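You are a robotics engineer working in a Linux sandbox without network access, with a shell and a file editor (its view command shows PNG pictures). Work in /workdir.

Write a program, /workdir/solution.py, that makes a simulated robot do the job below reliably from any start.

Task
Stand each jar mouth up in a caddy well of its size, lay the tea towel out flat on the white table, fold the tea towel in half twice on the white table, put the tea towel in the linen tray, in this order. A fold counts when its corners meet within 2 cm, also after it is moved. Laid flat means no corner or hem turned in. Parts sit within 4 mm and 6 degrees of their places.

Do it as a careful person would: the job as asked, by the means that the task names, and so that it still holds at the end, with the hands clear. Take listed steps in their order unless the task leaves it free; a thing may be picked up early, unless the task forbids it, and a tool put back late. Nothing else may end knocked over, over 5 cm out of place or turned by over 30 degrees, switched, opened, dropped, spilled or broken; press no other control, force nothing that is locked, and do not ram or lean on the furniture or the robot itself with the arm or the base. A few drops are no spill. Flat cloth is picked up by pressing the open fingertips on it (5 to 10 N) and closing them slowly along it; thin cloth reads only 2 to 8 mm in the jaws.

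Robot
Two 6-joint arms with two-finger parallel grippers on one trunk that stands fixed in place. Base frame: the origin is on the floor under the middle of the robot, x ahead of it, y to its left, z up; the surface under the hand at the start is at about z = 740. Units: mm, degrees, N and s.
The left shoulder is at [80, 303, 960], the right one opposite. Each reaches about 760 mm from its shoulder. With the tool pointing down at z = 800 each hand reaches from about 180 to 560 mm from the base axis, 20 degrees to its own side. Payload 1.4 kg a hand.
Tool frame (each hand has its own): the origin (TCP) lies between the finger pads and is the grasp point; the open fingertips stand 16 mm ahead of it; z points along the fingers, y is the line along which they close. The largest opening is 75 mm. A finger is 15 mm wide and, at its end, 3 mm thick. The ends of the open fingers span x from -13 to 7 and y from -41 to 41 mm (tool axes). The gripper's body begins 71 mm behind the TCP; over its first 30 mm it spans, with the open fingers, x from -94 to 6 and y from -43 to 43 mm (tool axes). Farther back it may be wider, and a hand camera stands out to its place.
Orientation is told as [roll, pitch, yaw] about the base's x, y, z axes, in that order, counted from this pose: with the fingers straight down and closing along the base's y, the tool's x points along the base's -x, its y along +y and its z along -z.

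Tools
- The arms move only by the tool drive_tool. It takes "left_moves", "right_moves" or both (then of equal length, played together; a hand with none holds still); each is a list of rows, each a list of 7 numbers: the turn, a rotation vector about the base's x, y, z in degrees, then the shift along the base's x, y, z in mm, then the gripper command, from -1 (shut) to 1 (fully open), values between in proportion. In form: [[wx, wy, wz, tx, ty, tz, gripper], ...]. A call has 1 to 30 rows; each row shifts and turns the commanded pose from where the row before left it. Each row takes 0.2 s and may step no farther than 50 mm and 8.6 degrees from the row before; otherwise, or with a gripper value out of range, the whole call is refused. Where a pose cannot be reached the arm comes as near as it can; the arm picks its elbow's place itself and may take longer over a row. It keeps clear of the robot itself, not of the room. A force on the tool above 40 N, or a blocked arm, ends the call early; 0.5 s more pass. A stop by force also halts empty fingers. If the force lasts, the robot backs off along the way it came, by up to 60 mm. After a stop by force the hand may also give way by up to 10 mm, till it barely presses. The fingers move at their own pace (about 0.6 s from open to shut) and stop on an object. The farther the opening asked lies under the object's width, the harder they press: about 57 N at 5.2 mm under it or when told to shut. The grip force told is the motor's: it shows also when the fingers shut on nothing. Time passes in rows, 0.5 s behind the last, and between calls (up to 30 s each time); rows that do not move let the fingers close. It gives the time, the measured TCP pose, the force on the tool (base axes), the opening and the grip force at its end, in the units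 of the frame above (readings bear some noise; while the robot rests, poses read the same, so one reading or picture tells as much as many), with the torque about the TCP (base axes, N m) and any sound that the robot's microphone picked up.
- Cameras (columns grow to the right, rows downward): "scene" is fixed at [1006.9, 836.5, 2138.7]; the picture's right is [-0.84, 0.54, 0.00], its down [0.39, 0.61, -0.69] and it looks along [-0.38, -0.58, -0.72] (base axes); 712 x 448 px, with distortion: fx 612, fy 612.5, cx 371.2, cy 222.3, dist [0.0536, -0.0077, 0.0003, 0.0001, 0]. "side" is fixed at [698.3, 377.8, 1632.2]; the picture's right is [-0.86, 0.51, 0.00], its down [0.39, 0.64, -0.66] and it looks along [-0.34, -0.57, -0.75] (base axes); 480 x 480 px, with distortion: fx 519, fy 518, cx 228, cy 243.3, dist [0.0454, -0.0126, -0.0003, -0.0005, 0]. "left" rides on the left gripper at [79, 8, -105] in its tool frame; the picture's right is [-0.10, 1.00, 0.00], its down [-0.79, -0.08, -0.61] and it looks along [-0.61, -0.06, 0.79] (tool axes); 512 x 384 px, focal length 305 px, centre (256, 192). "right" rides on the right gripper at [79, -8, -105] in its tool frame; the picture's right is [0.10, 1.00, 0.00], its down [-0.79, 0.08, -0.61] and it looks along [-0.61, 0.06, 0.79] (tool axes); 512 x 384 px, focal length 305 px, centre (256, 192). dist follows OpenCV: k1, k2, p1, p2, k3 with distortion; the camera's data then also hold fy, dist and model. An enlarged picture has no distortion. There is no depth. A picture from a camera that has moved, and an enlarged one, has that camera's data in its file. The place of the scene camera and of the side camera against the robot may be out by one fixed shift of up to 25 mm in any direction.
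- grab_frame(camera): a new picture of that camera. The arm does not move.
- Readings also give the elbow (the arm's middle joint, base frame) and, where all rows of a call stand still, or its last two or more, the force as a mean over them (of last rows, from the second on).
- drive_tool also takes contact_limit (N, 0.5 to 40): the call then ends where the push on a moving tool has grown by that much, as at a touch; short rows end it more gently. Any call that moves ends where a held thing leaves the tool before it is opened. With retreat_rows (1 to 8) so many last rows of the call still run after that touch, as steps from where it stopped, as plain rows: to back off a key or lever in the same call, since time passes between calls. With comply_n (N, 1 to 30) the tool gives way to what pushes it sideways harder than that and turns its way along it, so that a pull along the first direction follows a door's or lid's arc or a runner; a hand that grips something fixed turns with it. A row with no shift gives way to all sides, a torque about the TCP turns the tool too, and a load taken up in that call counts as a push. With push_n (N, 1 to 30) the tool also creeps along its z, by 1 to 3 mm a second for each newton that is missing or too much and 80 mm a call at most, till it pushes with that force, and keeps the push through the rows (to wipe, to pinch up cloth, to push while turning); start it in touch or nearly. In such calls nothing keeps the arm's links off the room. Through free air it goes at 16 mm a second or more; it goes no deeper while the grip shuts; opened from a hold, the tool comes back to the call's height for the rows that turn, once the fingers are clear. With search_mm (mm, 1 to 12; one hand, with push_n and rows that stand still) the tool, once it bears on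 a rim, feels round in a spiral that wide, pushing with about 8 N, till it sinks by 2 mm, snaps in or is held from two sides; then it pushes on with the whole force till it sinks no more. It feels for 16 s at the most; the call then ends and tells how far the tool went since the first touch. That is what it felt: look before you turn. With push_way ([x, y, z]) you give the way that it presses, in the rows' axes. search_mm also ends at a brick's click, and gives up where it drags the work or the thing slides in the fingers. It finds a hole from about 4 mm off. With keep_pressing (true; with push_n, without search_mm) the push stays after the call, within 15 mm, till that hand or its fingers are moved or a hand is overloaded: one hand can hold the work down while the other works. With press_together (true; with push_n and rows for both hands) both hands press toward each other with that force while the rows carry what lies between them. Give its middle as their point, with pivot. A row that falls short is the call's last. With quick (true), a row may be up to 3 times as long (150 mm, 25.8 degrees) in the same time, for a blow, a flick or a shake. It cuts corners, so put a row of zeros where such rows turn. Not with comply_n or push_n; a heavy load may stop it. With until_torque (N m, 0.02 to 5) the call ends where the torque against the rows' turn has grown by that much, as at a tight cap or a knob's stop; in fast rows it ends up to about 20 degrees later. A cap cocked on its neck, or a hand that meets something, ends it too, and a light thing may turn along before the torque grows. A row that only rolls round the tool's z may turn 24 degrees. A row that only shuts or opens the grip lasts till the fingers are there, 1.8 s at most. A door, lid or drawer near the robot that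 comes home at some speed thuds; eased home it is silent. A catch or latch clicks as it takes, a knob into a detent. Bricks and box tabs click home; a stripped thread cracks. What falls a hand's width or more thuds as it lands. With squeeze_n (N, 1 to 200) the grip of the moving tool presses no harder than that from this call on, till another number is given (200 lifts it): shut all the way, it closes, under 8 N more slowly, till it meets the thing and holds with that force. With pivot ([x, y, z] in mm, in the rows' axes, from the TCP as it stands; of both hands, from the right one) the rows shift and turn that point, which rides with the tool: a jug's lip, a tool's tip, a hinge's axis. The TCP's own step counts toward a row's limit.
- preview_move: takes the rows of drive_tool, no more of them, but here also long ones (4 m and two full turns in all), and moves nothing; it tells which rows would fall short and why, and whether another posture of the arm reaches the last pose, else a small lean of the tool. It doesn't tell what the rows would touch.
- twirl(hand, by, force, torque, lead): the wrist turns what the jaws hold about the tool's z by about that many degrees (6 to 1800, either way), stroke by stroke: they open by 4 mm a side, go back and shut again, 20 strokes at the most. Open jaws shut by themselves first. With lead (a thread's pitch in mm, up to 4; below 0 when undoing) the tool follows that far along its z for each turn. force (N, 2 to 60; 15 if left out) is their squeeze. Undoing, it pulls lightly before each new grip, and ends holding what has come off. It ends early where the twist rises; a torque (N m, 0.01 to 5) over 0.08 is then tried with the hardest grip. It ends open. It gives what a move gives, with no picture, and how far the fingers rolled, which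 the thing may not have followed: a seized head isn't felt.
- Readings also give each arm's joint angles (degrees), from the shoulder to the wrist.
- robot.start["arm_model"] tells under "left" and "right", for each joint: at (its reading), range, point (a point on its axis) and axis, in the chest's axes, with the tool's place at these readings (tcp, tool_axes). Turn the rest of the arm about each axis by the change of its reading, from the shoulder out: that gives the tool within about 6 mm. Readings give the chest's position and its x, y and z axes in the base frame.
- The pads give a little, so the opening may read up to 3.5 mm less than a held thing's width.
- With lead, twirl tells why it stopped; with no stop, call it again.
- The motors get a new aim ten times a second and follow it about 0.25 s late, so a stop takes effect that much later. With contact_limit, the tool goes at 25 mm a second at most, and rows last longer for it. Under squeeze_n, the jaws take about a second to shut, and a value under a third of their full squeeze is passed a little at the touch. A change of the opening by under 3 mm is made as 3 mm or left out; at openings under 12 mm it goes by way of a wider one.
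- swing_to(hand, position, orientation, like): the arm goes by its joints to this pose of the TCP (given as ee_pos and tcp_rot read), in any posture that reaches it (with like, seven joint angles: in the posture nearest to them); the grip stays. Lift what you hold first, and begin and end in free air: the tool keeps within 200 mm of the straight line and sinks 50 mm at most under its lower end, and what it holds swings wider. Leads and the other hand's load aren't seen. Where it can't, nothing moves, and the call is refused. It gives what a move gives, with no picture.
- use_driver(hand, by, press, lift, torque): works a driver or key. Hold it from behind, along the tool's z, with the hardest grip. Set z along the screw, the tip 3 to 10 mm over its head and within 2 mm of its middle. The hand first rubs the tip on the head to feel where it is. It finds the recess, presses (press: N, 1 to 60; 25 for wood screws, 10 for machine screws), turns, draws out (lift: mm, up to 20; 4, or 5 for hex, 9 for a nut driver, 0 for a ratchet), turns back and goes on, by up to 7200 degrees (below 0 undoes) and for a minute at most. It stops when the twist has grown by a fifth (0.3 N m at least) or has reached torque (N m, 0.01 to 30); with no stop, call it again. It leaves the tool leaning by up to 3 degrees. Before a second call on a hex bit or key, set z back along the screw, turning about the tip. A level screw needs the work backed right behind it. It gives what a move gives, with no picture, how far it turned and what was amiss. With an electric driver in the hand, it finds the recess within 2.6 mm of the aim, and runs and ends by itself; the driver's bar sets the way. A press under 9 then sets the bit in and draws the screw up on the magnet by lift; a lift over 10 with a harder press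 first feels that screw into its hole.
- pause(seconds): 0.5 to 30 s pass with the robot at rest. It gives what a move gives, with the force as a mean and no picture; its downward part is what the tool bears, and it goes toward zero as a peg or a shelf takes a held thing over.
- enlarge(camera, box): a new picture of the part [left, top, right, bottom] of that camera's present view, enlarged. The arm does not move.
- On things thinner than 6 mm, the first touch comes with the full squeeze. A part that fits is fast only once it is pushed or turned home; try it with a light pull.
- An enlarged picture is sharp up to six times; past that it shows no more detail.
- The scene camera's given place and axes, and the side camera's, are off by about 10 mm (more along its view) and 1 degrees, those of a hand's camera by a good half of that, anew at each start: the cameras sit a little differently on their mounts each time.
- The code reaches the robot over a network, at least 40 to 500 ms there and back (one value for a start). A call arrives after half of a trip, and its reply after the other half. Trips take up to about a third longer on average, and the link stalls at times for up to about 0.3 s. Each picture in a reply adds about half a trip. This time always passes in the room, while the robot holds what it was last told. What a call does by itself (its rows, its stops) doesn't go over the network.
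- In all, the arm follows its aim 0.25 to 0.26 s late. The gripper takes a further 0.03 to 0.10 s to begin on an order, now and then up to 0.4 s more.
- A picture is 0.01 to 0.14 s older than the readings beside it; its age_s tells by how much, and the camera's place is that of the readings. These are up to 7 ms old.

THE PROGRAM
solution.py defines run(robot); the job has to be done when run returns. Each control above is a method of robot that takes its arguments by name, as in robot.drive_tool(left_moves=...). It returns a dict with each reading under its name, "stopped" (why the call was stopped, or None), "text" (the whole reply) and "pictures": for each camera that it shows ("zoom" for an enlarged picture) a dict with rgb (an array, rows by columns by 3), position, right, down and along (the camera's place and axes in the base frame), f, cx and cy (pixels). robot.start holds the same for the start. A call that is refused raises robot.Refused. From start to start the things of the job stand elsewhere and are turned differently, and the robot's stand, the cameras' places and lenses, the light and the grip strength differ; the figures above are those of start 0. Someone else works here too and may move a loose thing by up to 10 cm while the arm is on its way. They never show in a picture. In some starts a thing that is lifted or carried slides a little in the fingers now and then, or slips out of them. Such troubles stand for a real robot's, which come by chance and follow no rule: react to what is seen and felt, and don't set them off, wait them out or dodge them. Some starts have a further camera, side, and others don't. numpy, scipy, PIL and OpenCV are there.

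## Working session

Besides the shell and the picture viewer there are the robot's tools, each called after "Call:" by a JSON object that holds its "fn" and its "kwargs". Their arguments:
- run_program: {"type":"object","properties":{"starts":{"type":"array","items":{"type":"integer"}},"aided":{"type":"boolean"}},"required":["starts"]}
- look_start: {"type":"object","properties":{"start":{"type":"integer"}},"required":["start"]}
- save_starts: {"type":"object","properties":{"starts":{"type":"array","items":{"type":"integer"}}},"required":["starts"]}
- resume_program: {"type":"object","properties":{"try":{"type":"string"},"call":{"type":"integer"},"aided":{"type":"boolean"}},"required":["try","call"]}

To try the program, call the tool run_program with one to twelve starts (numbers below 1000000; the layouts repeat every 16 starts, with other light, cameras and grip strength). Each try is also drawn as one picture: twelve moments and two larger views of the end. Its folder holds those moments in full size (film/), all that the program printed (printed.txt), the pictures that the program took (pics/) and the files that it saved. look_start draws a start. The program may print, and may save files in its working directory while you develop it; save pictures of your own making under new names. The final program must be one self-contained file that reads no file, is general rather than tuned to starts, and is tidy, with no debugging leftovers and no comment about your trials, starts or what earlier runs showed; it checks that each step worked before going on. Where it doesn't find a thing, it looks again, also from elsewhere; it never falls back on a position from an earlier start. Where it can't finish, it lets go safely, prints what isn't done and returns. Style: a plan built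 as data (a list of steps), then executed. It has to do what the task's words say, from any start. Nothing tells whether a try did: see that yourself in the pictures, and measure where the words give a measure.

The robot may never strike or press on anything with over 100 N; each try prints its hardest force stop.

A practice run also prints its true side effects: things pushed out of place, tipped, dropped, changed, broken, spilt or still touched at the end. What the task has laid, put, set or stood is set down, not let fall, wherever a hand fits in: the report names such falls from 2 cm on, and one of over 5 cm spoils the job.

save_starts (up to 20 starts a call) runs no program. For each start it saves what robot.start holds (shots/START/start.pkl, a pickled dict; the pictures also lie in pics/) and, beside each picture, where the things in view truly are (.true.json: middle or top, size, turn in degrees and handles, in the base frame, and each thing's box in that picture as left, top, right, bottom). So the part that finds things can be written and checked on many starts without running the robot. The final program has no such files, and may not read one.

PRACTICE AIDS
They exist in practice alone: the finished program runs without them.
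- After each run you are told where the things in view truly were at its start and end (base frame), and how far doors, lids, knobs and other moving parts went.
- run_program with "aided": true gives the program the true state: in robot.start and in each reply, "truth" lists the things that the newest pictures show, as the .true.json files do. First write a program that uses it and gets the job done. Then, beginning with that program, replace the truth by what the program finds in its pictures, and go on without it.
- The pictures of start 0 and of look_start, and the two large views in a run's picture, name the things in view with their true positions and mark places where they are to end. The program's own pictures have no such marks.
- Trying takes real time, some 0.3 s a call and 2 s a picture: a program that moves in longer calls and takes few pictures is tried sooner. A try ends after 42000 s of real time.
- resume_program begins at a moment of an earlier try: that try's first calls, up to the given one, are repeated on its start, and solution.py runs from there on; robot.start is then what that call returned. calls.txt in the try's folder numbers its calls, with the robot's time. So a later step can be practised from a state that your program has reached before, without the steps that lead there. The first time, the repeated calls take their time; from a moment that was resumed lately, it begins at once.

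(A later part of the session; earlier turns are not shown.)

View /workdir/view/a.png

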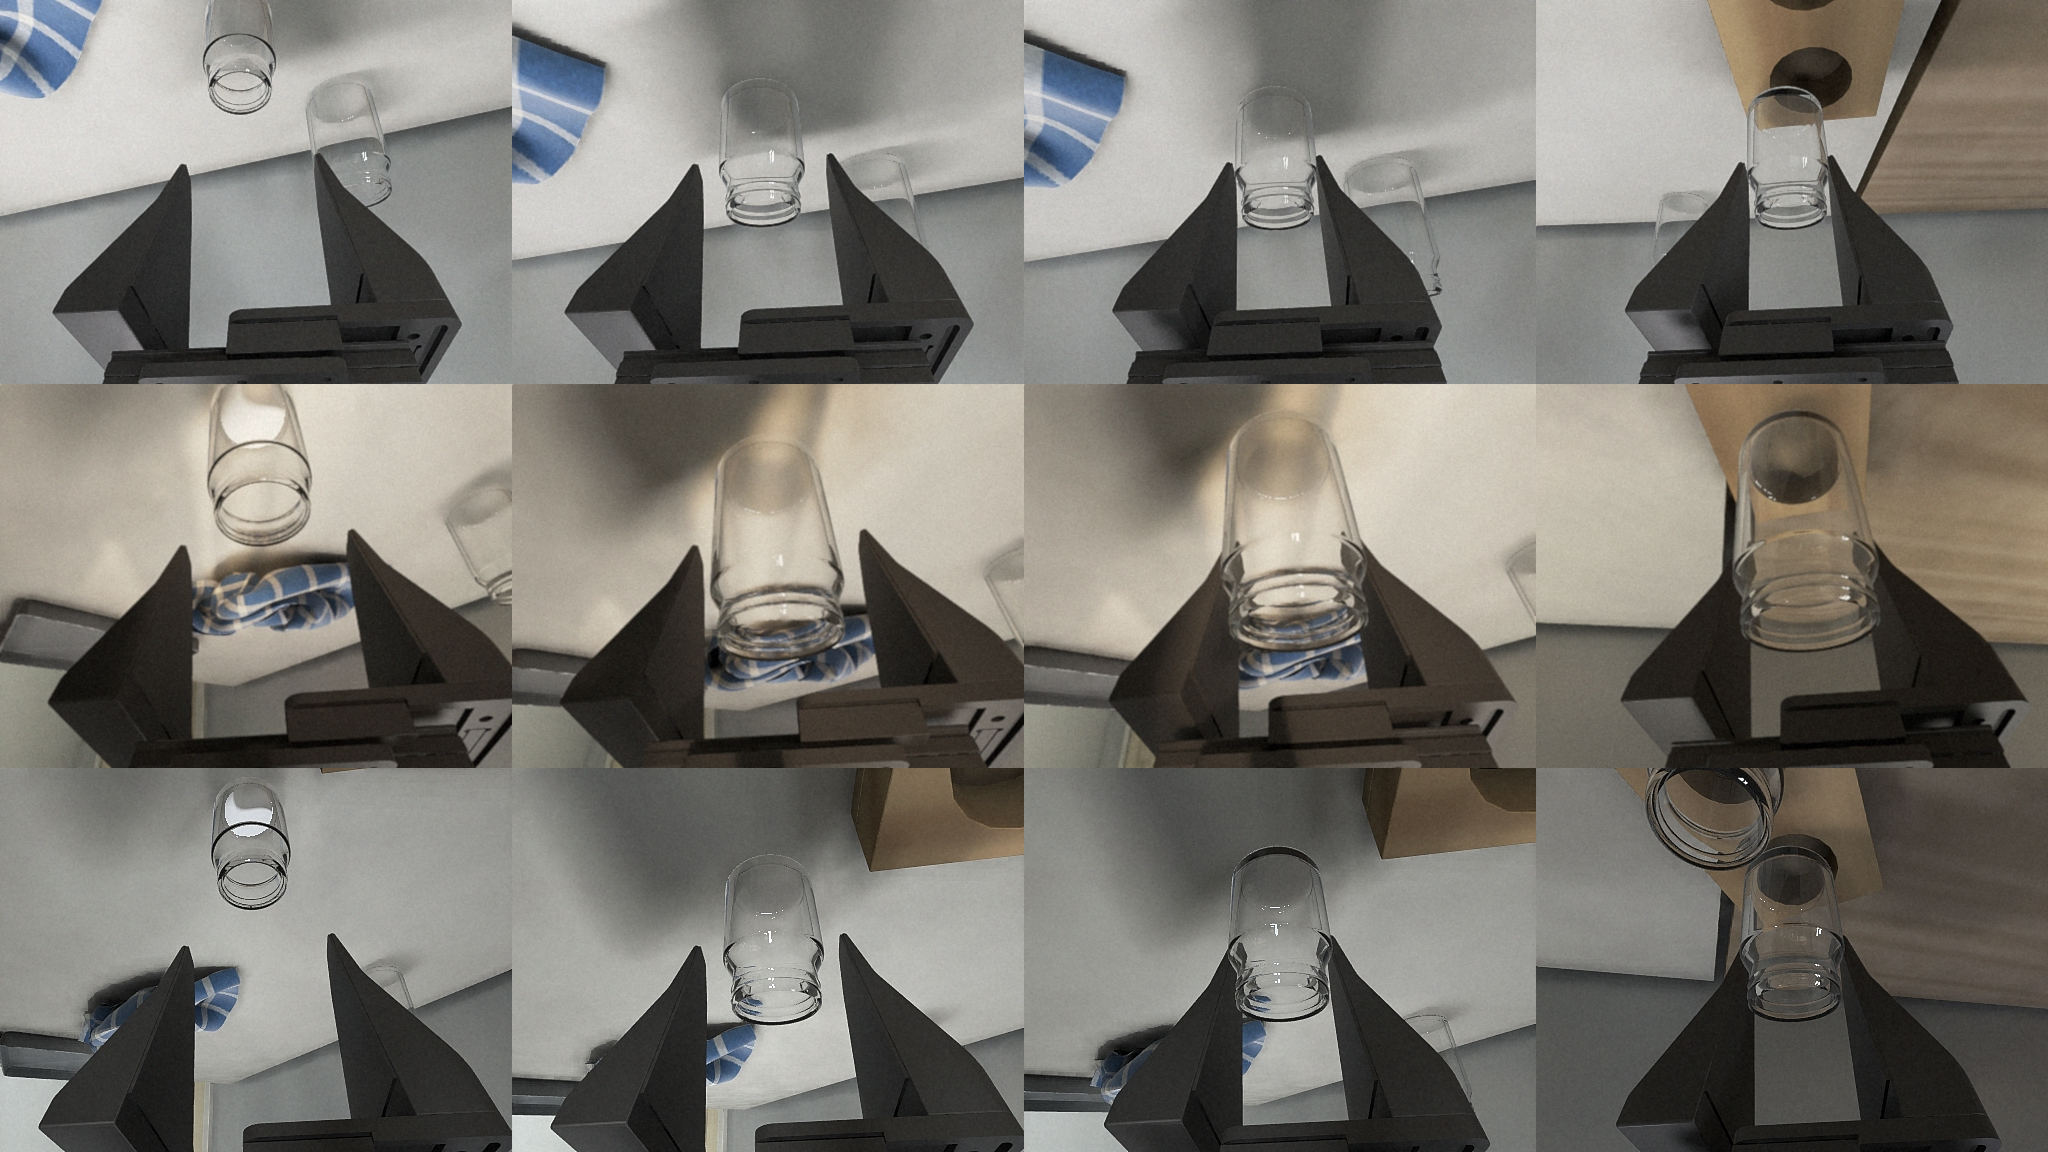

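```bash
cd /workdir
cat > dev/t17.py <<'E'
import lg,sol,pickle,numpy as np,cv2,sys
from sol import *
# replay commanded pose -> joint aims
rows=[]
for n in (2,7,9,12,13,14):
    L=lg.load(f'007_start{n}',False)
    arms=[Arm(s,L[0][2]) for s in('left','right')]
    cmd={a:list(a.forward(a.read)) for a in arms}; sense={a:np.zeros(6) for a in arms}
    for i,(name,k,r) in enumerate(L[1:],1):
        if 'left_ee_pos' not in r: continue
        for a in arms:
            old=a.read.copy(); oldaim=a.inverse(*cmd[a]); a.take(r)
            if name=='swing_to' and k['hand']==a.name:
                cmd[a]=[np.array(k['position']),Rotation.from_euler('xyz',k['orientation'],degrees=True).as_matrix()@attitude(0,0)]
            mv=k.get(a.name+'_moves')
            if mv:
                for m in mv: cmd[a]=[cmd[a][0]+m[3:6],from_rotvec(np.array(m[:3])*DEG)@cmd[a][1]]
                aim=a.inverse(*cmd[a])
                if len(mv)==2 and abs(aim-oldaim).max()>1e-5 and 'push_n' not in k:
                    for j in range(6): rows.append((n,i,j,(oldaim-old)[j]/DEG,(aim-oldaim)[j]/DEG,(a.read-old)[j]/DEG,(aim-a.read)[j]/DEG))
rows=np.array(rows)
for j in range(6):
    R=rows[rows[:,2]==j]
    same=R[(R[:,3]*R[:,4]>0)&(abs(R[:,4])>.01)]; rev=R[(R[:,3]*R[:,4]<0)&(abs(R[:,4])>.01)]; still=R[abs(R[:,4])<=.01]
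    print('J',j+1,'same',len(same),'(daim,dread):',' '.join('%.2f/%.2f'%(abs(a),b*np.sign(a)) for a,b in sorted(same[:,4:6].tolist(),key=lambda x:abs(x[0]))[::max(1,len(same)//16)]))
    print('   rev (lag0,lag1,dread):',' '.join('%.2f/%.2f/%.2f'%(a,c,b) for a,b,c in rev[::max(1,len(rev)//10)][:,[3,5,6]]))
    print('   still creep sd',still[:,5].std().round(3),'mean',(still[:,5]*np.sign(still[:,3])).mean().round(3))
E
cd dev && python3 t17.py
```

```text
J 1 same 33 (daim,dread): 0.08/0.17 0.08/0.01 0.10/0.11 0.10/0.07 0.11/-0.04 0.13/0.06 0.13/0.05 0.14/0.39 0.15/0.27 0.16/0.28 0.17/0.13 0.23/0.20 0.25/0.34 0.31/0.40 0.36/0.16 0.64/0.89 1.19/0.76
   rev (lag0,lag1,dread): -0.24/0.36/0.48 0.36/-0.06/-0.54 -0.29/0.19/0.43 0.19/-0.47/-0.46 0.18/-0.40/-0.38 -0.34/0.34/0.56 -0.18/0.42/0.60 0.23/-0.36/-0.56 0.23/-0.38/-0.68 -0.28/0.27/0.58 0.48/-0.24/-0.44 0.15/-0.54/-0.51
   still creep sd 0.083 mean 0.046
J 2 same 69 (daim,dread): 0.08/0.05 0.10/0.37 0.11/0.04 0.12/0.00 0.14/-0.01 0.17/0.04 0.19/-0.00 0.21/0.49 0.22/-0.07 0.25/0.08 0.28/-0.01 0.30/0.03 0.35/0.35 0.40/0.16 0.51/0.64 0.85/0.90 1.12/1.00 1.72/1.91
   rev (lag0,lag1,dread): 1.34/-1.56/-0.17 0.82/-1.12/-0.08 -0.28/1.26/1.22 0.78/-1.05/-0.16 0.39/-1.52/-0.65 -1.28/-0.01/0.01 0.71/-0.84/-0.07 0.57/-1.02/-0.03 0.86/-0.80/-0.20 -1.78/0.47/0.15 1.20/-1.15/-0.17 -1.47/0.69/-0.15
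   still creep sd 0.159 mean 0.093
J 3 same 45 (daim,dread): 0.08/0.05 0.12/0.04 0.14/0.09 0.17/0.15 0.21/-0.06 0.21/0.40 0.22/0.02 0.25/0.03 0.26/0.02 0.30/0.38 0.32/0.31 0.35/0.01 0.36/0.16 0.38/0.62 0.39/0.38 0.42/0.16 0.44/0.64 0.50/0.54 0.60/1.08 0.86/0.19 0.98/1.97 1.48/1.04 2.87/1.62
   rev (lag0,lag1,dread): 0.73/-0.92/-0.20 0.76/-0.96/-2.43 0.39/-0.32/-1.18 -0.47/0.42/1.26 0.17/-1.51/-1.18 0.61/-0.90/-0.40 -1.40/0.37/0.07 -0.81/0.86/-0.11 -1.60/0.09/0.18 -0.75/1.04/0.08 -1.06/0.21/0.36 0.76/-0.96/-1.73
   still creep sd 0.163 mean 0.085
J 4 same 56 (daim,dread): 0.06/0.08 0.08/0.70 0.11/0.16 0.13/0.33 0.16/0.32 0.21/0.48 0.21/0.00 0.22/0.38 0.22/0.25 0.25/0.44 0.28/0.28 0.43/0.86 0.45/0.34 0.48/1.12 0.50/1.44 0.55/0.05 0.58/0.60 0.79/1.32 2.19/1.29
   rev (lag0,lag1,dread): -1.05/0.39/0.60 -0.89/-0.07/0.77 -0.56/0.52/0.45 -0.17/0.86/0.59 -0.15/0.79/0.79 -0.60/0.66/0.31 0.46/0.02/-1.26 -0.53/0.82/0.46 0.23/-1.31/-2.85 -0.98/0.81/0.20 0.55/-1.25/-0.47
   still creep sd 0.286 mean 0.212
J 5 same 26 (daim,dread): 0.09/0.22 0.09/0.11 0.09/0.29 0.10/0.20 0.10/0.07 0.10/0.13 0.11/0.33 0.12/0.10 0.12/0.07 0.14/0.16 0.16/0.20 0.18/0.16 0.19/0.31 0.19/0.48 0.20/0.11 0.22/0.02 0.22/-0.01 0.23/0.04 0.24/0.60 0.25/0.04 0.27/0.43 0.39/0.84 0.46/0.56 0.80/0.60 1.61/4.22 1.79/0.18
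   rev (lag0,lag1,dread): -0.58/0.74/0.51 0.76/-0.58/-0.36 0.69/-0.42/-0.25 -0.57/0.61/0.17 0.51/-0.62/-0.29 -0.49/1.02/0.18 0.51/-0.78/-0.36 -0.72/0.67/0.19 0.62/-0.67/-0.37 0.19/-1.06/-0.76 0.77/-0.49/-0.24
   still creep sd 0.141 mean 0.103
J 6 same 19 (daim,dread): 0.07/0.11 0.09/0.51 0.09/0.10 0.10/0.20 0.10/0.18 0.10/0.35 0.11/-0.01 0.12/0.17 0.12/0.27 0.12/0.29 0.14/0.46 0.14/0.05 0.15/0.38 0.16/0.57 0.16/0.16 0.18/0.32 0.23/0.32 0.28/0.59 0.31/0.27
   rev (lag0,lag1,dread): -0.47/0.48/0.15 -0.12/0.70/0.64 -0.44/0.56/0.16 -0.33/0.64/0.38 -0.49/0.80/0.40 0.39/-0.56/-0.29 -0.41/0.32/0.47 0.35/-0.44/-0.41 -0.44/0.61/0.20 0.38/-0.76/-0.07 -0.36/0.54/0.42 0.56/-0.65/-0.11
   still creep sd 0.138 mean 0.091
```

```bash
cd /workdir && cat > dev/t16.py <<'E'
import lg,sol,pickle,numpy as np,cv2,sys
from sol import *
from mont import mont
ims=[]
for n,idx in ((2,(64,72)),(7,(60,95,123)),(12,(94,60,128))):
    st,known=pickle.load(open(f'/workdir/runs/007_start{n}/survey.pk','rb'))
    V=lg.logviews(f'007_start{n}',st)
    for i in idx: ims.append(cv2.resize(V[i].rgb[0:300,160:360,::-1],None,fx=2.5,fy=2.5,interpolation=cv2.INTER_CUBIC))
mont(ims,4,'/workdir/view/a.png',750)
E
cd dev && python3 t16.py
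```

```text
(no output)
```

View /workdir/view/a.png

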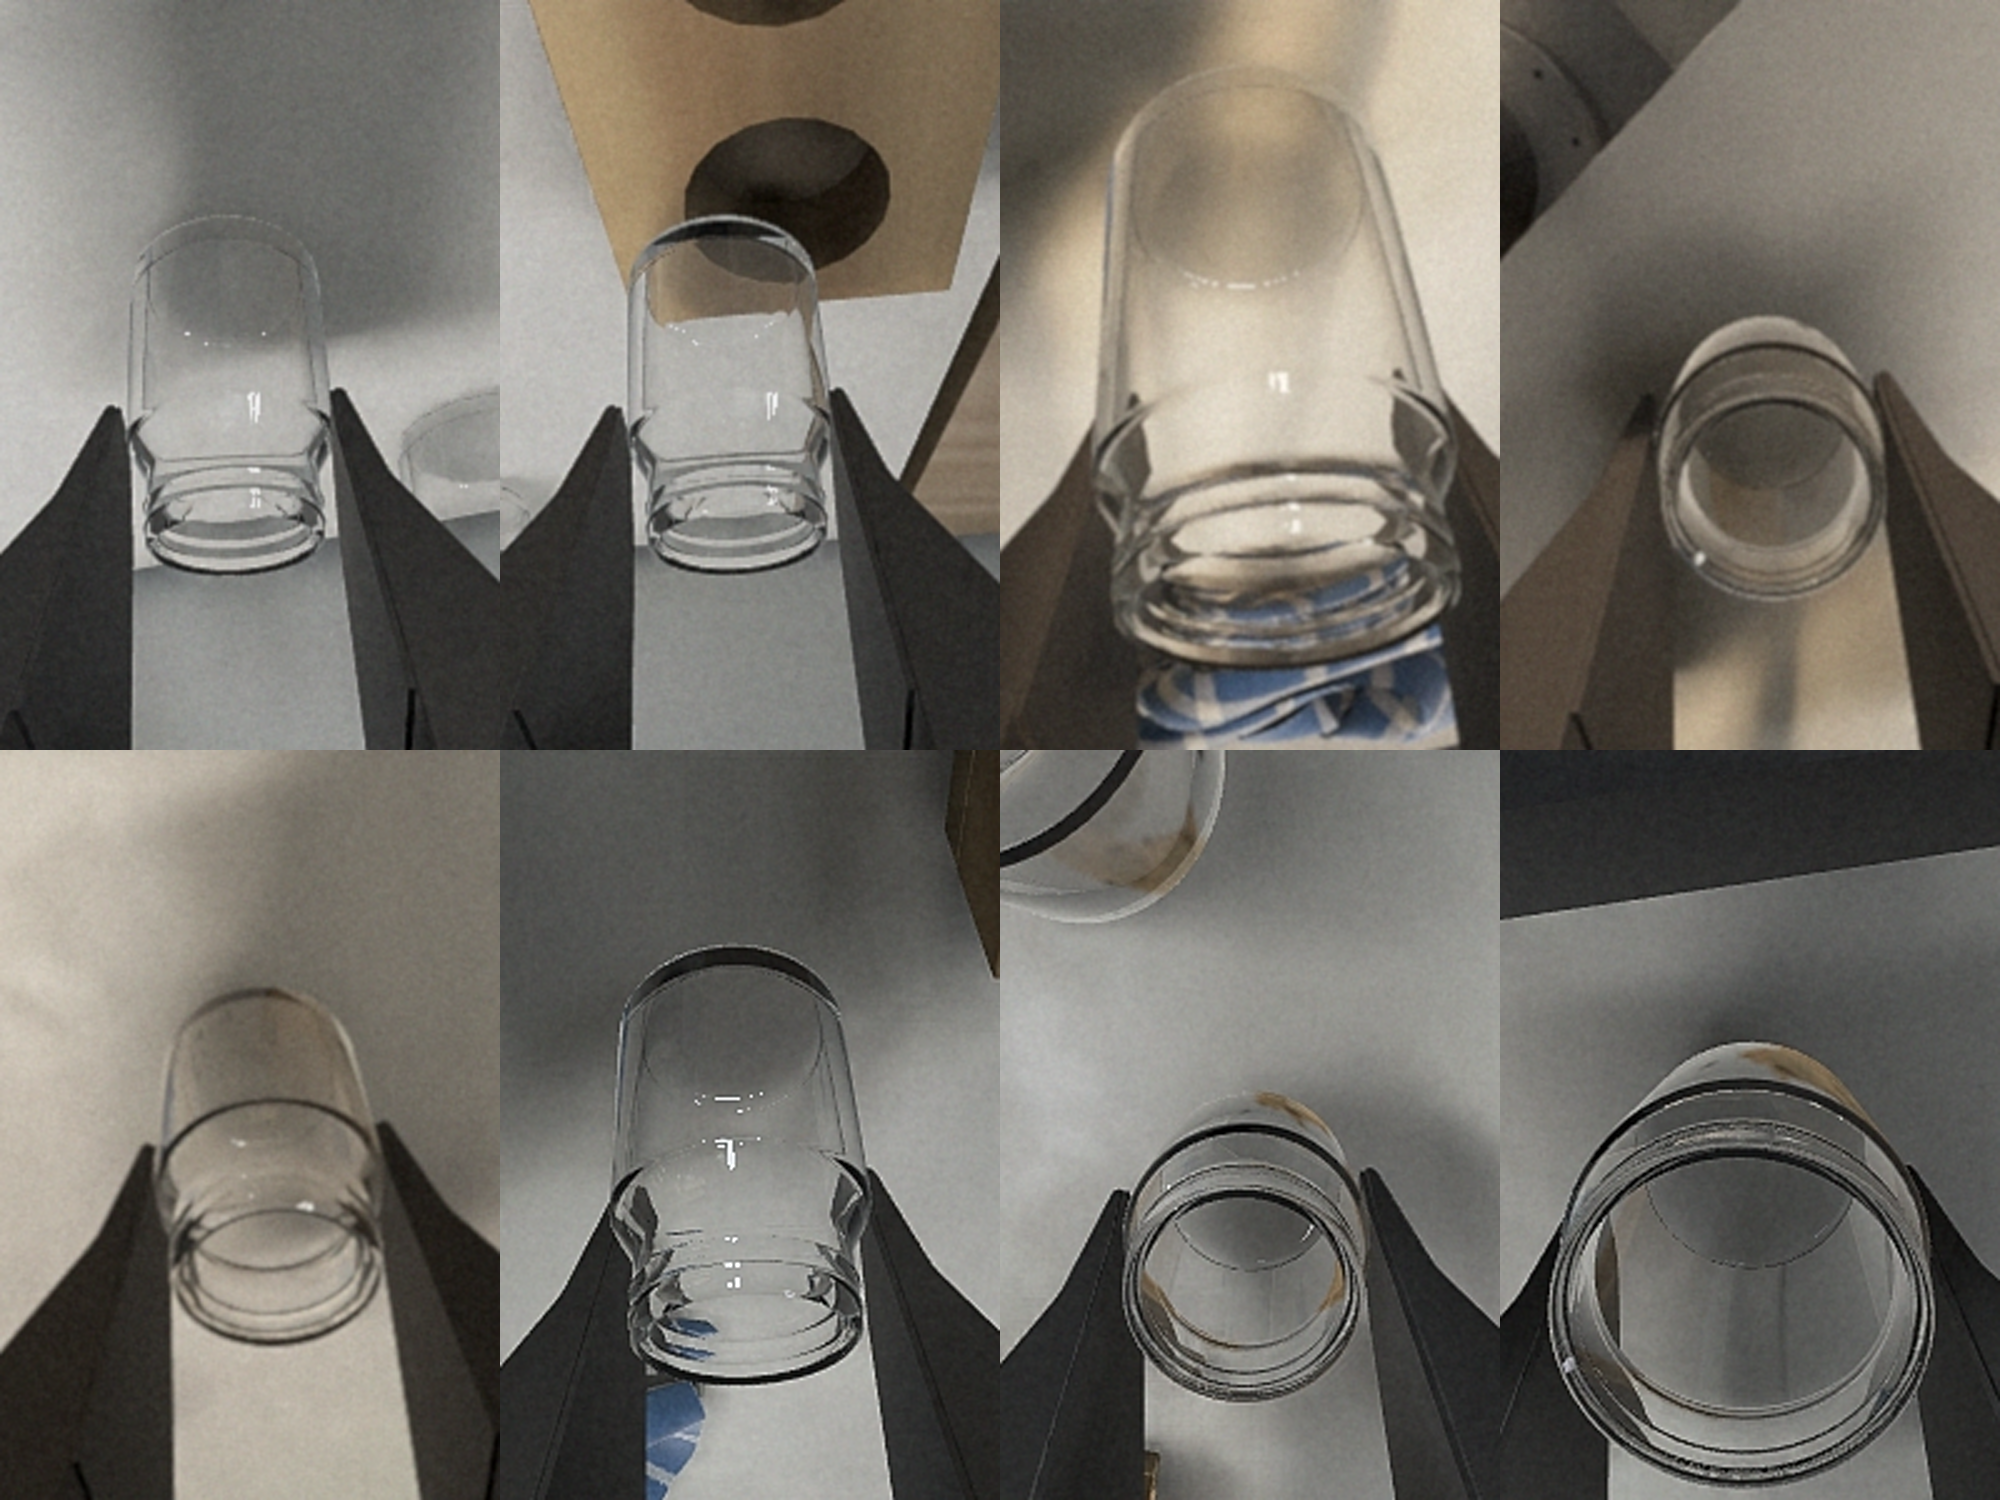

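```bash
cd /workdir && cat > src/43_close.py <<'E'
# -------------------------------------------------------------------------- measuring at close range

def rigid_moves(points, pivot, axes=np.eye(3)):
    """How points move with shifts along, and turns about, three axes through a pivot."""
    return np.concatenate([np.repeat(axes.T[:, None], len(points), 1), np.cross(axes.T[:, None], points - pivot)])


def edge_profiles(image, pixels, across, reach):
    """The drop of an image along lines across an outline, in steps of half a pixel."""
    offsets = np.arange(-reach - 0.5, reach + 0.6, 0.5)[:, None]
    lines = pixels[:, None] + offsets * across[:, None]
    profile = np.mean([sample(image, lines + k * across[:, None, ::-1] * [-1, 1]) for k in range(-2, 3)], axis=0)
    return np.nan_to_num(profile[:, :-2] - profile[:, 2:])


def best_change(view, points, across, moves, spreads, merits):
    """The amounts of some moves that bring an outline onto its best edges, and the mean merit there."""
    random, rows = np.random.default_rng(0), np.arange(len(points))
    levers = ((view.project(points + 0.01 * moves) - view.project(points)) * across).sum(-1) * 100 * spreads[:, None]
    best = np.zeros((1, len(spreads)))
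    for pixels, count in ((100, 12000), (5, 3000), (2.5, 2000), (1.2, 1500), (0.6, 1000), (0.3, 600)):
        firmness = levers @ levers.T * len(spreads) / (len(points) * pixels ** 2) + np.eye(len(spreads))
        steps = random.normal(size=(count, len(spreads))) @ np.linalg.inv(np.linalg.cholesky(firmness))
        changes = np.vstack([best, best[random.integers(len(best), size=count)] + steps])
        width = 2 * int(min(pixels, 5) * 0.7) + 1
        lenient = np.pad(cv2.dilate(np.float32(merits), np.ones((1, width), np.uint8)), ((0, 0), (1, 1)))
        columns = np.clip(np.rint(2 * changes @ levers) + lenient.shape[1] // 2, 0, lenient.shape[1] - 1)
        scores = lenient[rows, columns.astype(np.int16)].mean(axis=1)
        order = np.argsort(0.01 * (changes ** 2).sum(axis=1) - scores)[:count // 60]
        best = changes[order]
    return best[0] * spreads, scores[order[0]]


def jar_silhouette(view, kind, foot, axes):
    """Points along the outer edge of a jar as a view shows it, and the edge's normals in the picture."""
    toward = (view.position - foot) @ axes
    graze = np.arccos(min(kind.radius / norm(toward[:2]), 1))
    ring, sides = heading(np.arange(0, 2 * np.pi, np.pi / 22)), heading(bearing(toward) + np.array([graze, -graze]))
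    parts = [(at_height(radius * ring, z), np.cross(UP, ring)) for z, radius in kind.profile]
    parts += [(at_height(kind.radius * sides, z), [UP, UP]) for z in np.arange(4, kind.shoulder, 3.5)]
    points, tangents = (np.vstack(part) @ axes.T for part in zip(*parts))
    pixels = view.project(foot + points)
    hull = cv2.convexHull(np.float32(pixels))
    across = unit(view.project(foot + points + 0.1 * tangents) - pixels)[:, ::-1] * [-1, 1]
    across *= np.sign(((pixels - pixels.mean(axis=0)) * across).sum(axis=1))[:, None]
    outer = np.array([cv2.pointPolygonTest(hull, pixel, True) < 0.4 for pixel in pixels.tolist()])
    return foot + points[outer], across[outer]


def measure_jar(view, kind, foot, axes, spreads):
    """A jar's foot and axes from a close view, and how clearly its outline shows there."""
    shade = np.log(blur(view.rgb, 0.7).mean(axis=2) + 20)
    for spread in (np.array(spreads), 0.3 * np.array(spreads)):
        points, across = jar_silhouette(view, kind, foot, axes)
        edges = abs(edge_profiles(shade, view.project(points), across, 45))
        edges /= edges + 0.03
        beyond = np.max([np.roll(edges, -k, axis=1) for k in range(6, 11)], axis=0)
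        pivot = foot + kind.shoulder * axes[:, 2]
        change, clarity = best_change(view, points, across, rigid_moves(points, pivot, axes), spread,
                                      edges - 0.6 * beyond)
        turn = from_rotvec(axes @ change[3:])
        foot, axes = pivot + axes @ change[:3] + turn @ (foot - pivot), turn @ axes
    return foot, axes, clarity


E
python3 - <<'E'
import re
p='/workdir/src/42_jars_see.py'; s=open(p).read()
s=s.replace('''    @property
    def rings(self):''','''    @property
    def profile(self):
        """Height and radius of the outer edges of the foot, the shoulder and the lip."""
        return (0.7, self.radius - 0.7), (self.shoulder, self.radius), (self.height - 0.5, self.radius - 3.5)

    @property
    def rings(self):''')
open(p,'w').write(s)
E
python3 build.py; cat > dev/t18.py <<'E'
import lg,sol,pickle,numpy as np,cv2,sys,re,time
from sol import *
from mont import mont
ims=[]
for n in (2,7,9,12,13,14):
    st,known=pickle.load(open(f'/workdir/runs/007_start{n}/survey.pk','rb'))
    V=lg.logviews(f'007_start{n}',st)
    txt=open(f'/workdir/runs/007_start{n}/out.txt').read().split('PLAN')[1:]
    for t in txt:
        xy=np.array([float(x) for x in re.findall(r'-?[\d.]+',t.split('\n')[0])[:2]])
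        jar=min(st.room.jars,key=lambda j:norm(j.foot[:2]-xy))
        idx=[int(x) for x in re.findall(r'\[(\d+) \d+s r\d+ c\d+\] fit_jar',t)]
        w=[int(x) for x in re.findall(r'\[(\d+) \d+s r\d+ c\d+\] well',t)]
        out=f'{n} {jar.kind.name} '
        foot=jar.foot
        for k,i in enumerate(idx+w):
            v=V[i]; arm=v.camera.arm; P,T=arm.forward(arm.to_true(*v.posture)); t0=time.time()
            if k<3:
                foot,ax,c=measure_jar(v,jar.kind,jar.foot,np.eye(3),[4,4,3,.3*DEG,.3*DEG,0]); out+=f'| {np.round(foot-jar.foot,1)} {c:.2f} '
                held=((foot-P)@T,T.T@ax)
            else:
                f0=P+T@held[0]; foot,ax,c=measure_jar(v,jar.kind,f0,T@held[1],[2,2,2,2*DEG,2*DEG,0]); out+=f'|| {np.round(foot-f0,1)} {c:.2f} '
            if k in(0,2,3):
                im=cv2.resize(v.rgb[...,::-1],None,fx=2,fy=2,interpolation=cv2.INTER_CUBIC)
                for p in v.project(jar_silhouette(v,jar.kind,foot,ax)[0]): cv2.circle(im,tuple(np.rint(p*2+.5).astype(int).tolist()),1,(0,0,255),-1)
                ims.append(im[:600,340:700])
        print(out,round(time.time()-t0,2))
mont(ims[:15],5,'/workdir/view/a.png',560)
E
cd dev && python3 t18.py
```

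```text
1625 lines
2 small | [-1.1 -1.2 -7.5] 0.51 | [-1.9 -0.7 -4.7] 0.53 | [-1.5 -0.  -4.7] 0.43 || [-0.1 -1.   0.4] 0.57 || [-0.5 -1.1  0.5] 0.53  0.07
7 large | [-2.2 -0.3  0.9] 0.56 | [-2.2 -0.7  2. ] 0.48 | [-1.5  1.1  1.5] 0.41 || [ 1.3 -0.3  1.2] 0.52 || [ 1.  -0.6  1.6] 0.53  0.07
7 small | [-2.2  0.4  1.6] 0.50 | [-2.2  0.2  2.5] 0.62 | [-1.2  0.4  1.9] 0.56 || [-2.4 -1.5 -0.9] 0.45 || [-0.2 -0.2 -0.8] 0.51  0.07
7 small | [-1.4 -0.1 -1.2] 0.60 | [-0.8 -0.3 -1.4] 0.58 | [ 0.2  1.9 -1.4] 0.52 || [-0.  -0.8  0.6] 0.47 || [-1.  -2.4  0.8] 0.51  0.06
9 large | [-0.6 -0.8 -0.9] 0.59 | [-1.1 -0.8  0. ] 0.52 | [-0.4  0.   0.5] 0.55 || [ 0.1 -0.4  0.1] 0.60 || [ 0.3 -0.4  0. ] 0.60  0.08
12 small | [-2.   2.5 -1.2] 0.72 | [-3.2  2.3  0.1] 0.60 | [-2.3  1.3  0.5] 0.55 || [-0.4  1.7  0.8] 0.57 || [-1.   2.2 -1.3] 0.65  0.06
12 small | [-4.3 -0.   0.1] 0.67 | [-4.   0.8  0.6] 0.65 | [-4.5 -0.8  1.6] 0.62 || [-0.4 -0.2  0.2] 0.53 || [-3.6 -1.2  0.8] 0.52  0.06
12 large | [-3.2  2.  -0.1] 0.68 | [-4.   2.7  1.4] 0.64 | [-3.3  2.6  1.9] 0.66 || [-1.5  1.  -0.5] 0.66 || [-0.3  0.1  0.2] 0.66  0.07
12 large | [-2.6 -0.5 -5.2] 0.41 | [-4.6  0.6 -3.5] 0.55 | [-3.3  2.5 -2.3] 0.57 || [ 0.  -0.8  0.2] 0.60 || [ 0.4 -0.9 -0.1] 0.61  0.06
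13 small | [-1.4  2.6 -3.4] 0.45 | [-0.8  2.7 -3.6] 0.49 | [-0.2  4.5 -0.5] 0.48 || [ 0.1 -0.4  0.3] 0.54 || [ 0.4 -0.6  0.5] 0.58  0.07
14 large | [ 2.7 -4.7 -0.9] 0.46 | [ 1.4 -3.   1.9] 0.52 | [ 2.4 -2.7  1.8] 0.47 || [0.3 0.3 0.2] 0.55 || [ 1.  -0.6  0.1] 0.57  0.07
```

View /workdir/view/a.png

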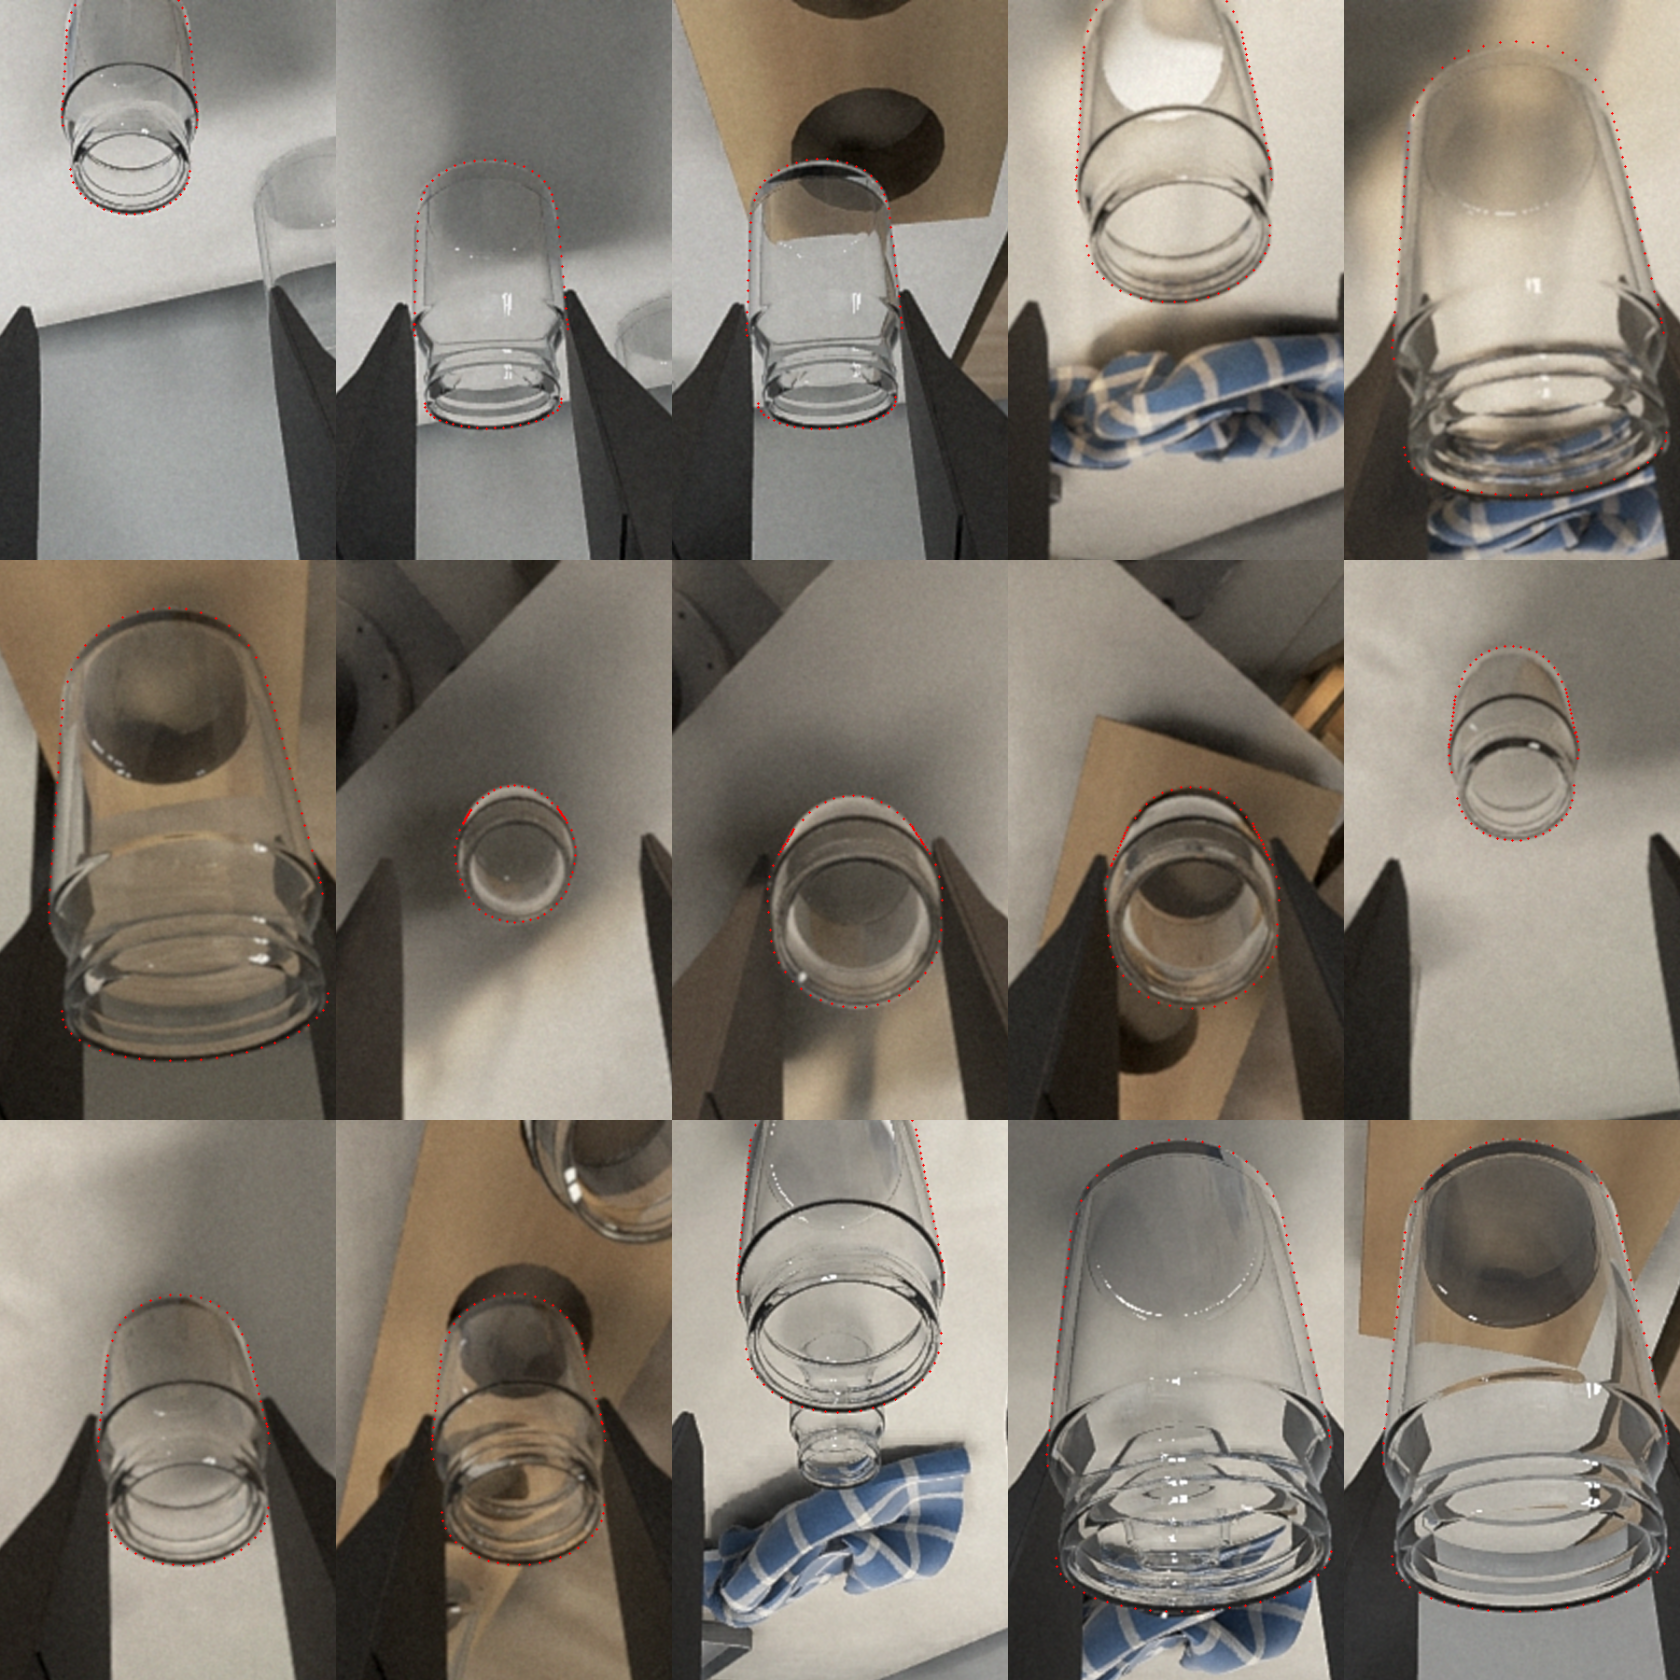

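```bash
cd /workdir && cat >> src/43_close.py <<'E'
def behind_jar(eye, points, kind, foot):
    """Which points an upright jar hides or distorts, as seen from `eye`."""
    beads = foot[..., None, None, :] + np.linspace(0.2, 0.85, 4)[:, None, None] * kind.height * UP
    eye = eye[..., None, None, :]
    return (norm(np.cross(beads - eye, unit(points - eye))) < kind.radius + 5).any(axis=-2)


def caddy_edges(caddy):
    """The points of the caddy's top edges, their normals and the colour mix that shows each best."""
    return (np.vstack([caddy.to_room(outline.points) for outline in caddy.outlines]),
            np.vstack([outline.normals for outline in caddy.outlines]) @ caddy.axes.T,
            np.vstack([[outline.mix] * len(outline.points) for outline in caddy.outlines]))


def measure_caddy(view, caddy, jars, pivot, spreads):
    """By what shift and turn about a pivot a view shows the caddy off its place, and how clearly."""
    picture, total, clarity = np.log(blur(view.rgb, 0.8) + 20), np.zeros(6), 0.0
    picture[view.unhidden() == 0] = np.nan
    for spread in (np.array(spreads), np.minimum(spreads, [2, 2, 1, 0.1 * DEG, 0.1 * DEG, 0.7 * DEG])):
        points, normals, mixes = caddy_edges(caddy)
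        points = pivot + total[:3] + (points - pivot) @ from_rotvec(total[3:]).T
        shown = np.isfinite(sample(picture, view.project(points))[:, 0])
        for jar in jars:
            shown &= ~behind_jar(view.position, points, jar.kind, jar.foot)
        if shown.sum() < 20:
            return total, 0.0
        points, normals, pixels = points[shown], normals[shown], view.project(points[shown])
        across = unit(view.project(points + 0.5 * np.cross(normals, UP)) - pixels)[:, ::-1] * [-1, 1]
        across *= np.sign(((view.project(points + 0.5 * normals) - pixels) * across).sum(axis=1))[:, None]
        drops = edge_profiles(picture, pixels, across, int(6 + 3 * spread[0] * view.scale(pivot)))
        edges = np.maximum((drops * mixes[shown, None]).sum(axis=2), 0)
        change, clarity = best_change(view, points, across, rigid_moves(points, pivot + total[:3]), spread,
                                      edges / (edges + 0.05))
        total += change
    return total, clarity


E
python3 build.py; cat > dev/t19.py <<'E'
import lg,sol,pickle,numpy as np,cv2,sys,re,time
from sol import *
from mont import mont
ims=[]
for n in (2,7,9,12,13,14):
    st,known=pickle.load(open(f'/workdir/runs/007_start{n}/survey.pk','rb'))
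    V=lg.logviews(f'007_start{n}',st)
    txt=open(f'/workdir/runs/007_start{n}/out.txt').read().split('PLAN')[1:]; placed=[]
    for t in txt:
        nums=[float(x) for x in re.findall(r'-?[\d.]+',t.split('\n')[0])]; xy=np.array(nums[:2]); well=int(nums[3])
        jar=min(st.room.jars,key=lambda j:norm(j.foot[:2]-xy))
        idx=[int(x) for x in re.findall(r'\[(\d+) \d+s r\d+ c\d+\] fit_jar',t)]
        w=re.findall(r'\[(\d+) \d+s r\d+ c\d+\] well.*truth \(array\((\[.*\])',t)
        v=V[idx[2]]; arm=v.camera.arm; P,T=arm.forward(arm.to_true(*v.posture))
        foot,ax,c=measure_jar(v,jar.kind,jar.foot,np.eye(3),[4,4,3,.3*DEG,.3*DEG,0]); held=((foot-P)@T,T.T@ax)
        for i,tr in w:
            v=V[int(i)]; P,T=arm.forward(arm.to_true(*v.posture)); f0=P+T@held[0]; t0=time.time()
            f1,ax,c=measure_jar(v,jar.kind,f0,T@held[1],[2,2,2,1*DEG,1*DEG,0])
            W=at_height(well_foot(st.room.caddy,well),CADDY_TOP)
            ch,cl=measure_caddy(v,st.room.caddy,placed+[Jar(jar.kind,f0)],W,[8,8,2,.25*DEG,.25*DEG,2*DEG])
            tr=np.array(eval(tr))-774*UP
            print(n,jar.kind.name,well,'ch',ch[:3].round(1),(ch[3:]/DEG).round(1),'%.2f'%cl,'err held',(f0-W-ch[:3]-tr).round(1),'refit',(f1-W-ch[:3]-tr).round(1),'nocaddy',(f0-W-tr).round(1),round(time.time()-t0,2))
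        im=v.rgb[...,::-1].copy(); pts=caddy_edges(st.room.caddy)[0]; pts=W+ch[:3]+(pts-W)@from_rotvec(ch[3:]).T
        hid=np.any([behind_jar(v.position,pts,j.kind,j.foot) for j in placed+[Jar(jar.kind,f0)]],0)
        for p,h in zip(v.project(pts),hid): cv2.circle(im,tuple(np.rint(np.clip(p,-999,999)).astype(int).tolist()),1,(255,0,0) if h else(0,0,255),-1)
        ims.append(im[:260,60:460])
        placed.append(Jar(jar.kind,well_foot(st.room.caddy,well)))
mont(ims[:12],4,'/workdir/view/a.png',300)
E
cd dev && python3 t19.py
```

```text
1662 lines
2 small 0 ch [-5.5 13.9 -3.7] [ 0.1 -0.   2.4] 0.54 err held [1.4 0.  0.6] refit [ 0.7 -0.9  0.8] nocaddy [-4.1 13.9 -3.1] 0.13
2 small 0 ch [-5.8 12.9 -2.4] [0.1 0.  2.5] 0.62 err held [1.9 0.4 0.2] refit [ 1.1 -0.7  0.9] nocaddy [-3.9 13.3 -2.2] 0.12
7 large 3 ch [0. 0. 0.] [0. 0. 0.] 0.00 err held [-1.2 -0.3 -0.7] refit [ 0.1 -0.7  0.6] nocaddy [-1.2 -0.3 -0.7] 0.08
7 large 3 ch [0. 0. 0.] [0. 0. 0.] 0.00 err held [-1.4 -1.5 -1.1] refit [-0.4 -1.9  0.4] nocaddy [-1.4 -1.5 -1.1] 0.09
7 small 0 ch [-1.4  0.1  1.2] [ 0.  -0.1  0. ] 0.58 err held [ 0.  -1.4  0.3] refit [-0.3 -1.5 -0.1] nocaddy [-1.4 -1.2  1.5] 0.11
7 small 0 ch [-1.  -0.2  1. ] [0.  0.  0.1] 0.57 err held [ 0.2 -1.3  0.7] refit [ 0.1 -1.3 -0.3] nocaddy [-0.8 -1.4  1.7] 0.1
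7 small 1 ch [-0.8 -0.6  0.9] [0. 0. 0.] 0.61 err held [ 0.5  1.1 -1.6] refit [ 0.4  0.3 -1.1] nocaddy [-0.2  0.5 -0.6] 0.1
7 small 1 ch [ 0.7 -0.2  0.5] [-0.1  0.  -0.1] 0.54 err held [-1.7 -0.6 -1.1] refit [-3.  -2.9  0.3] nocaddy [-1.  -0.9 -0.6] 0.09
9 large 3 ch [0. 0. 0.] [0. 0. 0.] 0.00 err held [0.8 1.6 0.6] refit [0.8 1.3 0.9] nocaddy [0.8 1.6 0.6] 0.07
9 large 3 ch [0. 0. 0.] [0. 0. 0.] 0.00 err held [0.7 1.1 0.3] refit [0.7 0.7 0.4] nocaddy [0.7 1.1 0.3] 0.07
12 small 1 ch [-3.5  1.2  0.3] [0.1 0.1 0.1] 0.72 err held [ 1.3 -0.3 -3. ] refit [ 0.8  0.9 -2.3] nocaddy [-2.2  0.9 -2.7] 0.17
12 small 1 ch [-3.   1.5 -0.2] [0.  0.  0.1] 0.71 err held [ 1.2 -0.6 -3.1] refit [ 0.6  1.  -2.6] nocaddy [-1.8  0.9 -3.4] 0.15
12 small 0 ch [0. 0. 0.] [0. 0. 0.] 0.00 err held [-1.2  1.6 -1.8] refit [-1.6  1.6 -1.6] nocaddy [-1.2  1.6 -1.8] 0.06
12 small 0 ch [0. 0. 0.] [0. 0. 0.] 0.00 err held [-0.2  1.4 -0.4] refit [-3.5  0.3  0.3] nocaddy [-0.2  1.4 -0.4] 0.07
12 large 3 ch [-3.2  1.9  0.5] [ 0. -0.  0.] 0.63 err held [ 0.5 -0.   0.1] refit [-0.8  1.7 -0.6] nocaddy [-2.6  1.9  0.6] 0.15
12 large 3 ch [-2.7  1.8 -0.6] [0.  0.1 0. ] 0.63 err held [ 0.1 -0.4  0.5] refit [-0.3 -0.4  0.5] nocaddy [-2.6  1.3 -0.1] 0.14
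12 large 2 ch [14.2 -2.1 -0.2] [ 0.1  0.1 -1. ] 0.20 err held [-36.4  67.3   0.5] refit [-36.4  66.9   0.6] nocaddy [-22.2  65.2   0.4] 0.15
12 large 2 ch [11.6  0.6 -0.3] [ 0.  -0.1 -0.3] 0.10 err held [-33.3  64.    1.5] refit [-33.2  63.4   1.4] nocaddy [-21.7  64.6   1.1] 0.14
13 small 0 ch [-4.2  4.8 -0.5] [ 0.   0.  -1.2] 0.57 err held [0.3 0.6 0.7] refit [0.2 0.4 1. ] nocaddy [-4.   5.4  0.3] 0.12
13 small 0 ch [-5.6  4.  -0.7] [ 0.   0.2 -0.9] 0.59 err held [ 0.3  0.8 -1.9] refit [ 0.3  0.5 -1.5] nocaddy [-5.3  4.8 -2.6] 0.13
14 large 3 ch [-0.5  3.  -1.3] [-0.1  0.  -0.2] 0.67 err held [0.9 0.1 0.4] refit [1.2 0.5 0.5] nocaddy [ 0.4  3.1 -1. ] 0.1
14 large 3 ch [ 0.2  3.3 -1. ] [-0.1 -0.  -0.1] 0.61 err held [ 0.4 -0.2  0.1] refit [1.2 0.4 0.3] nocaddy [ 0.6  3.1 -0.9] 0.1
```

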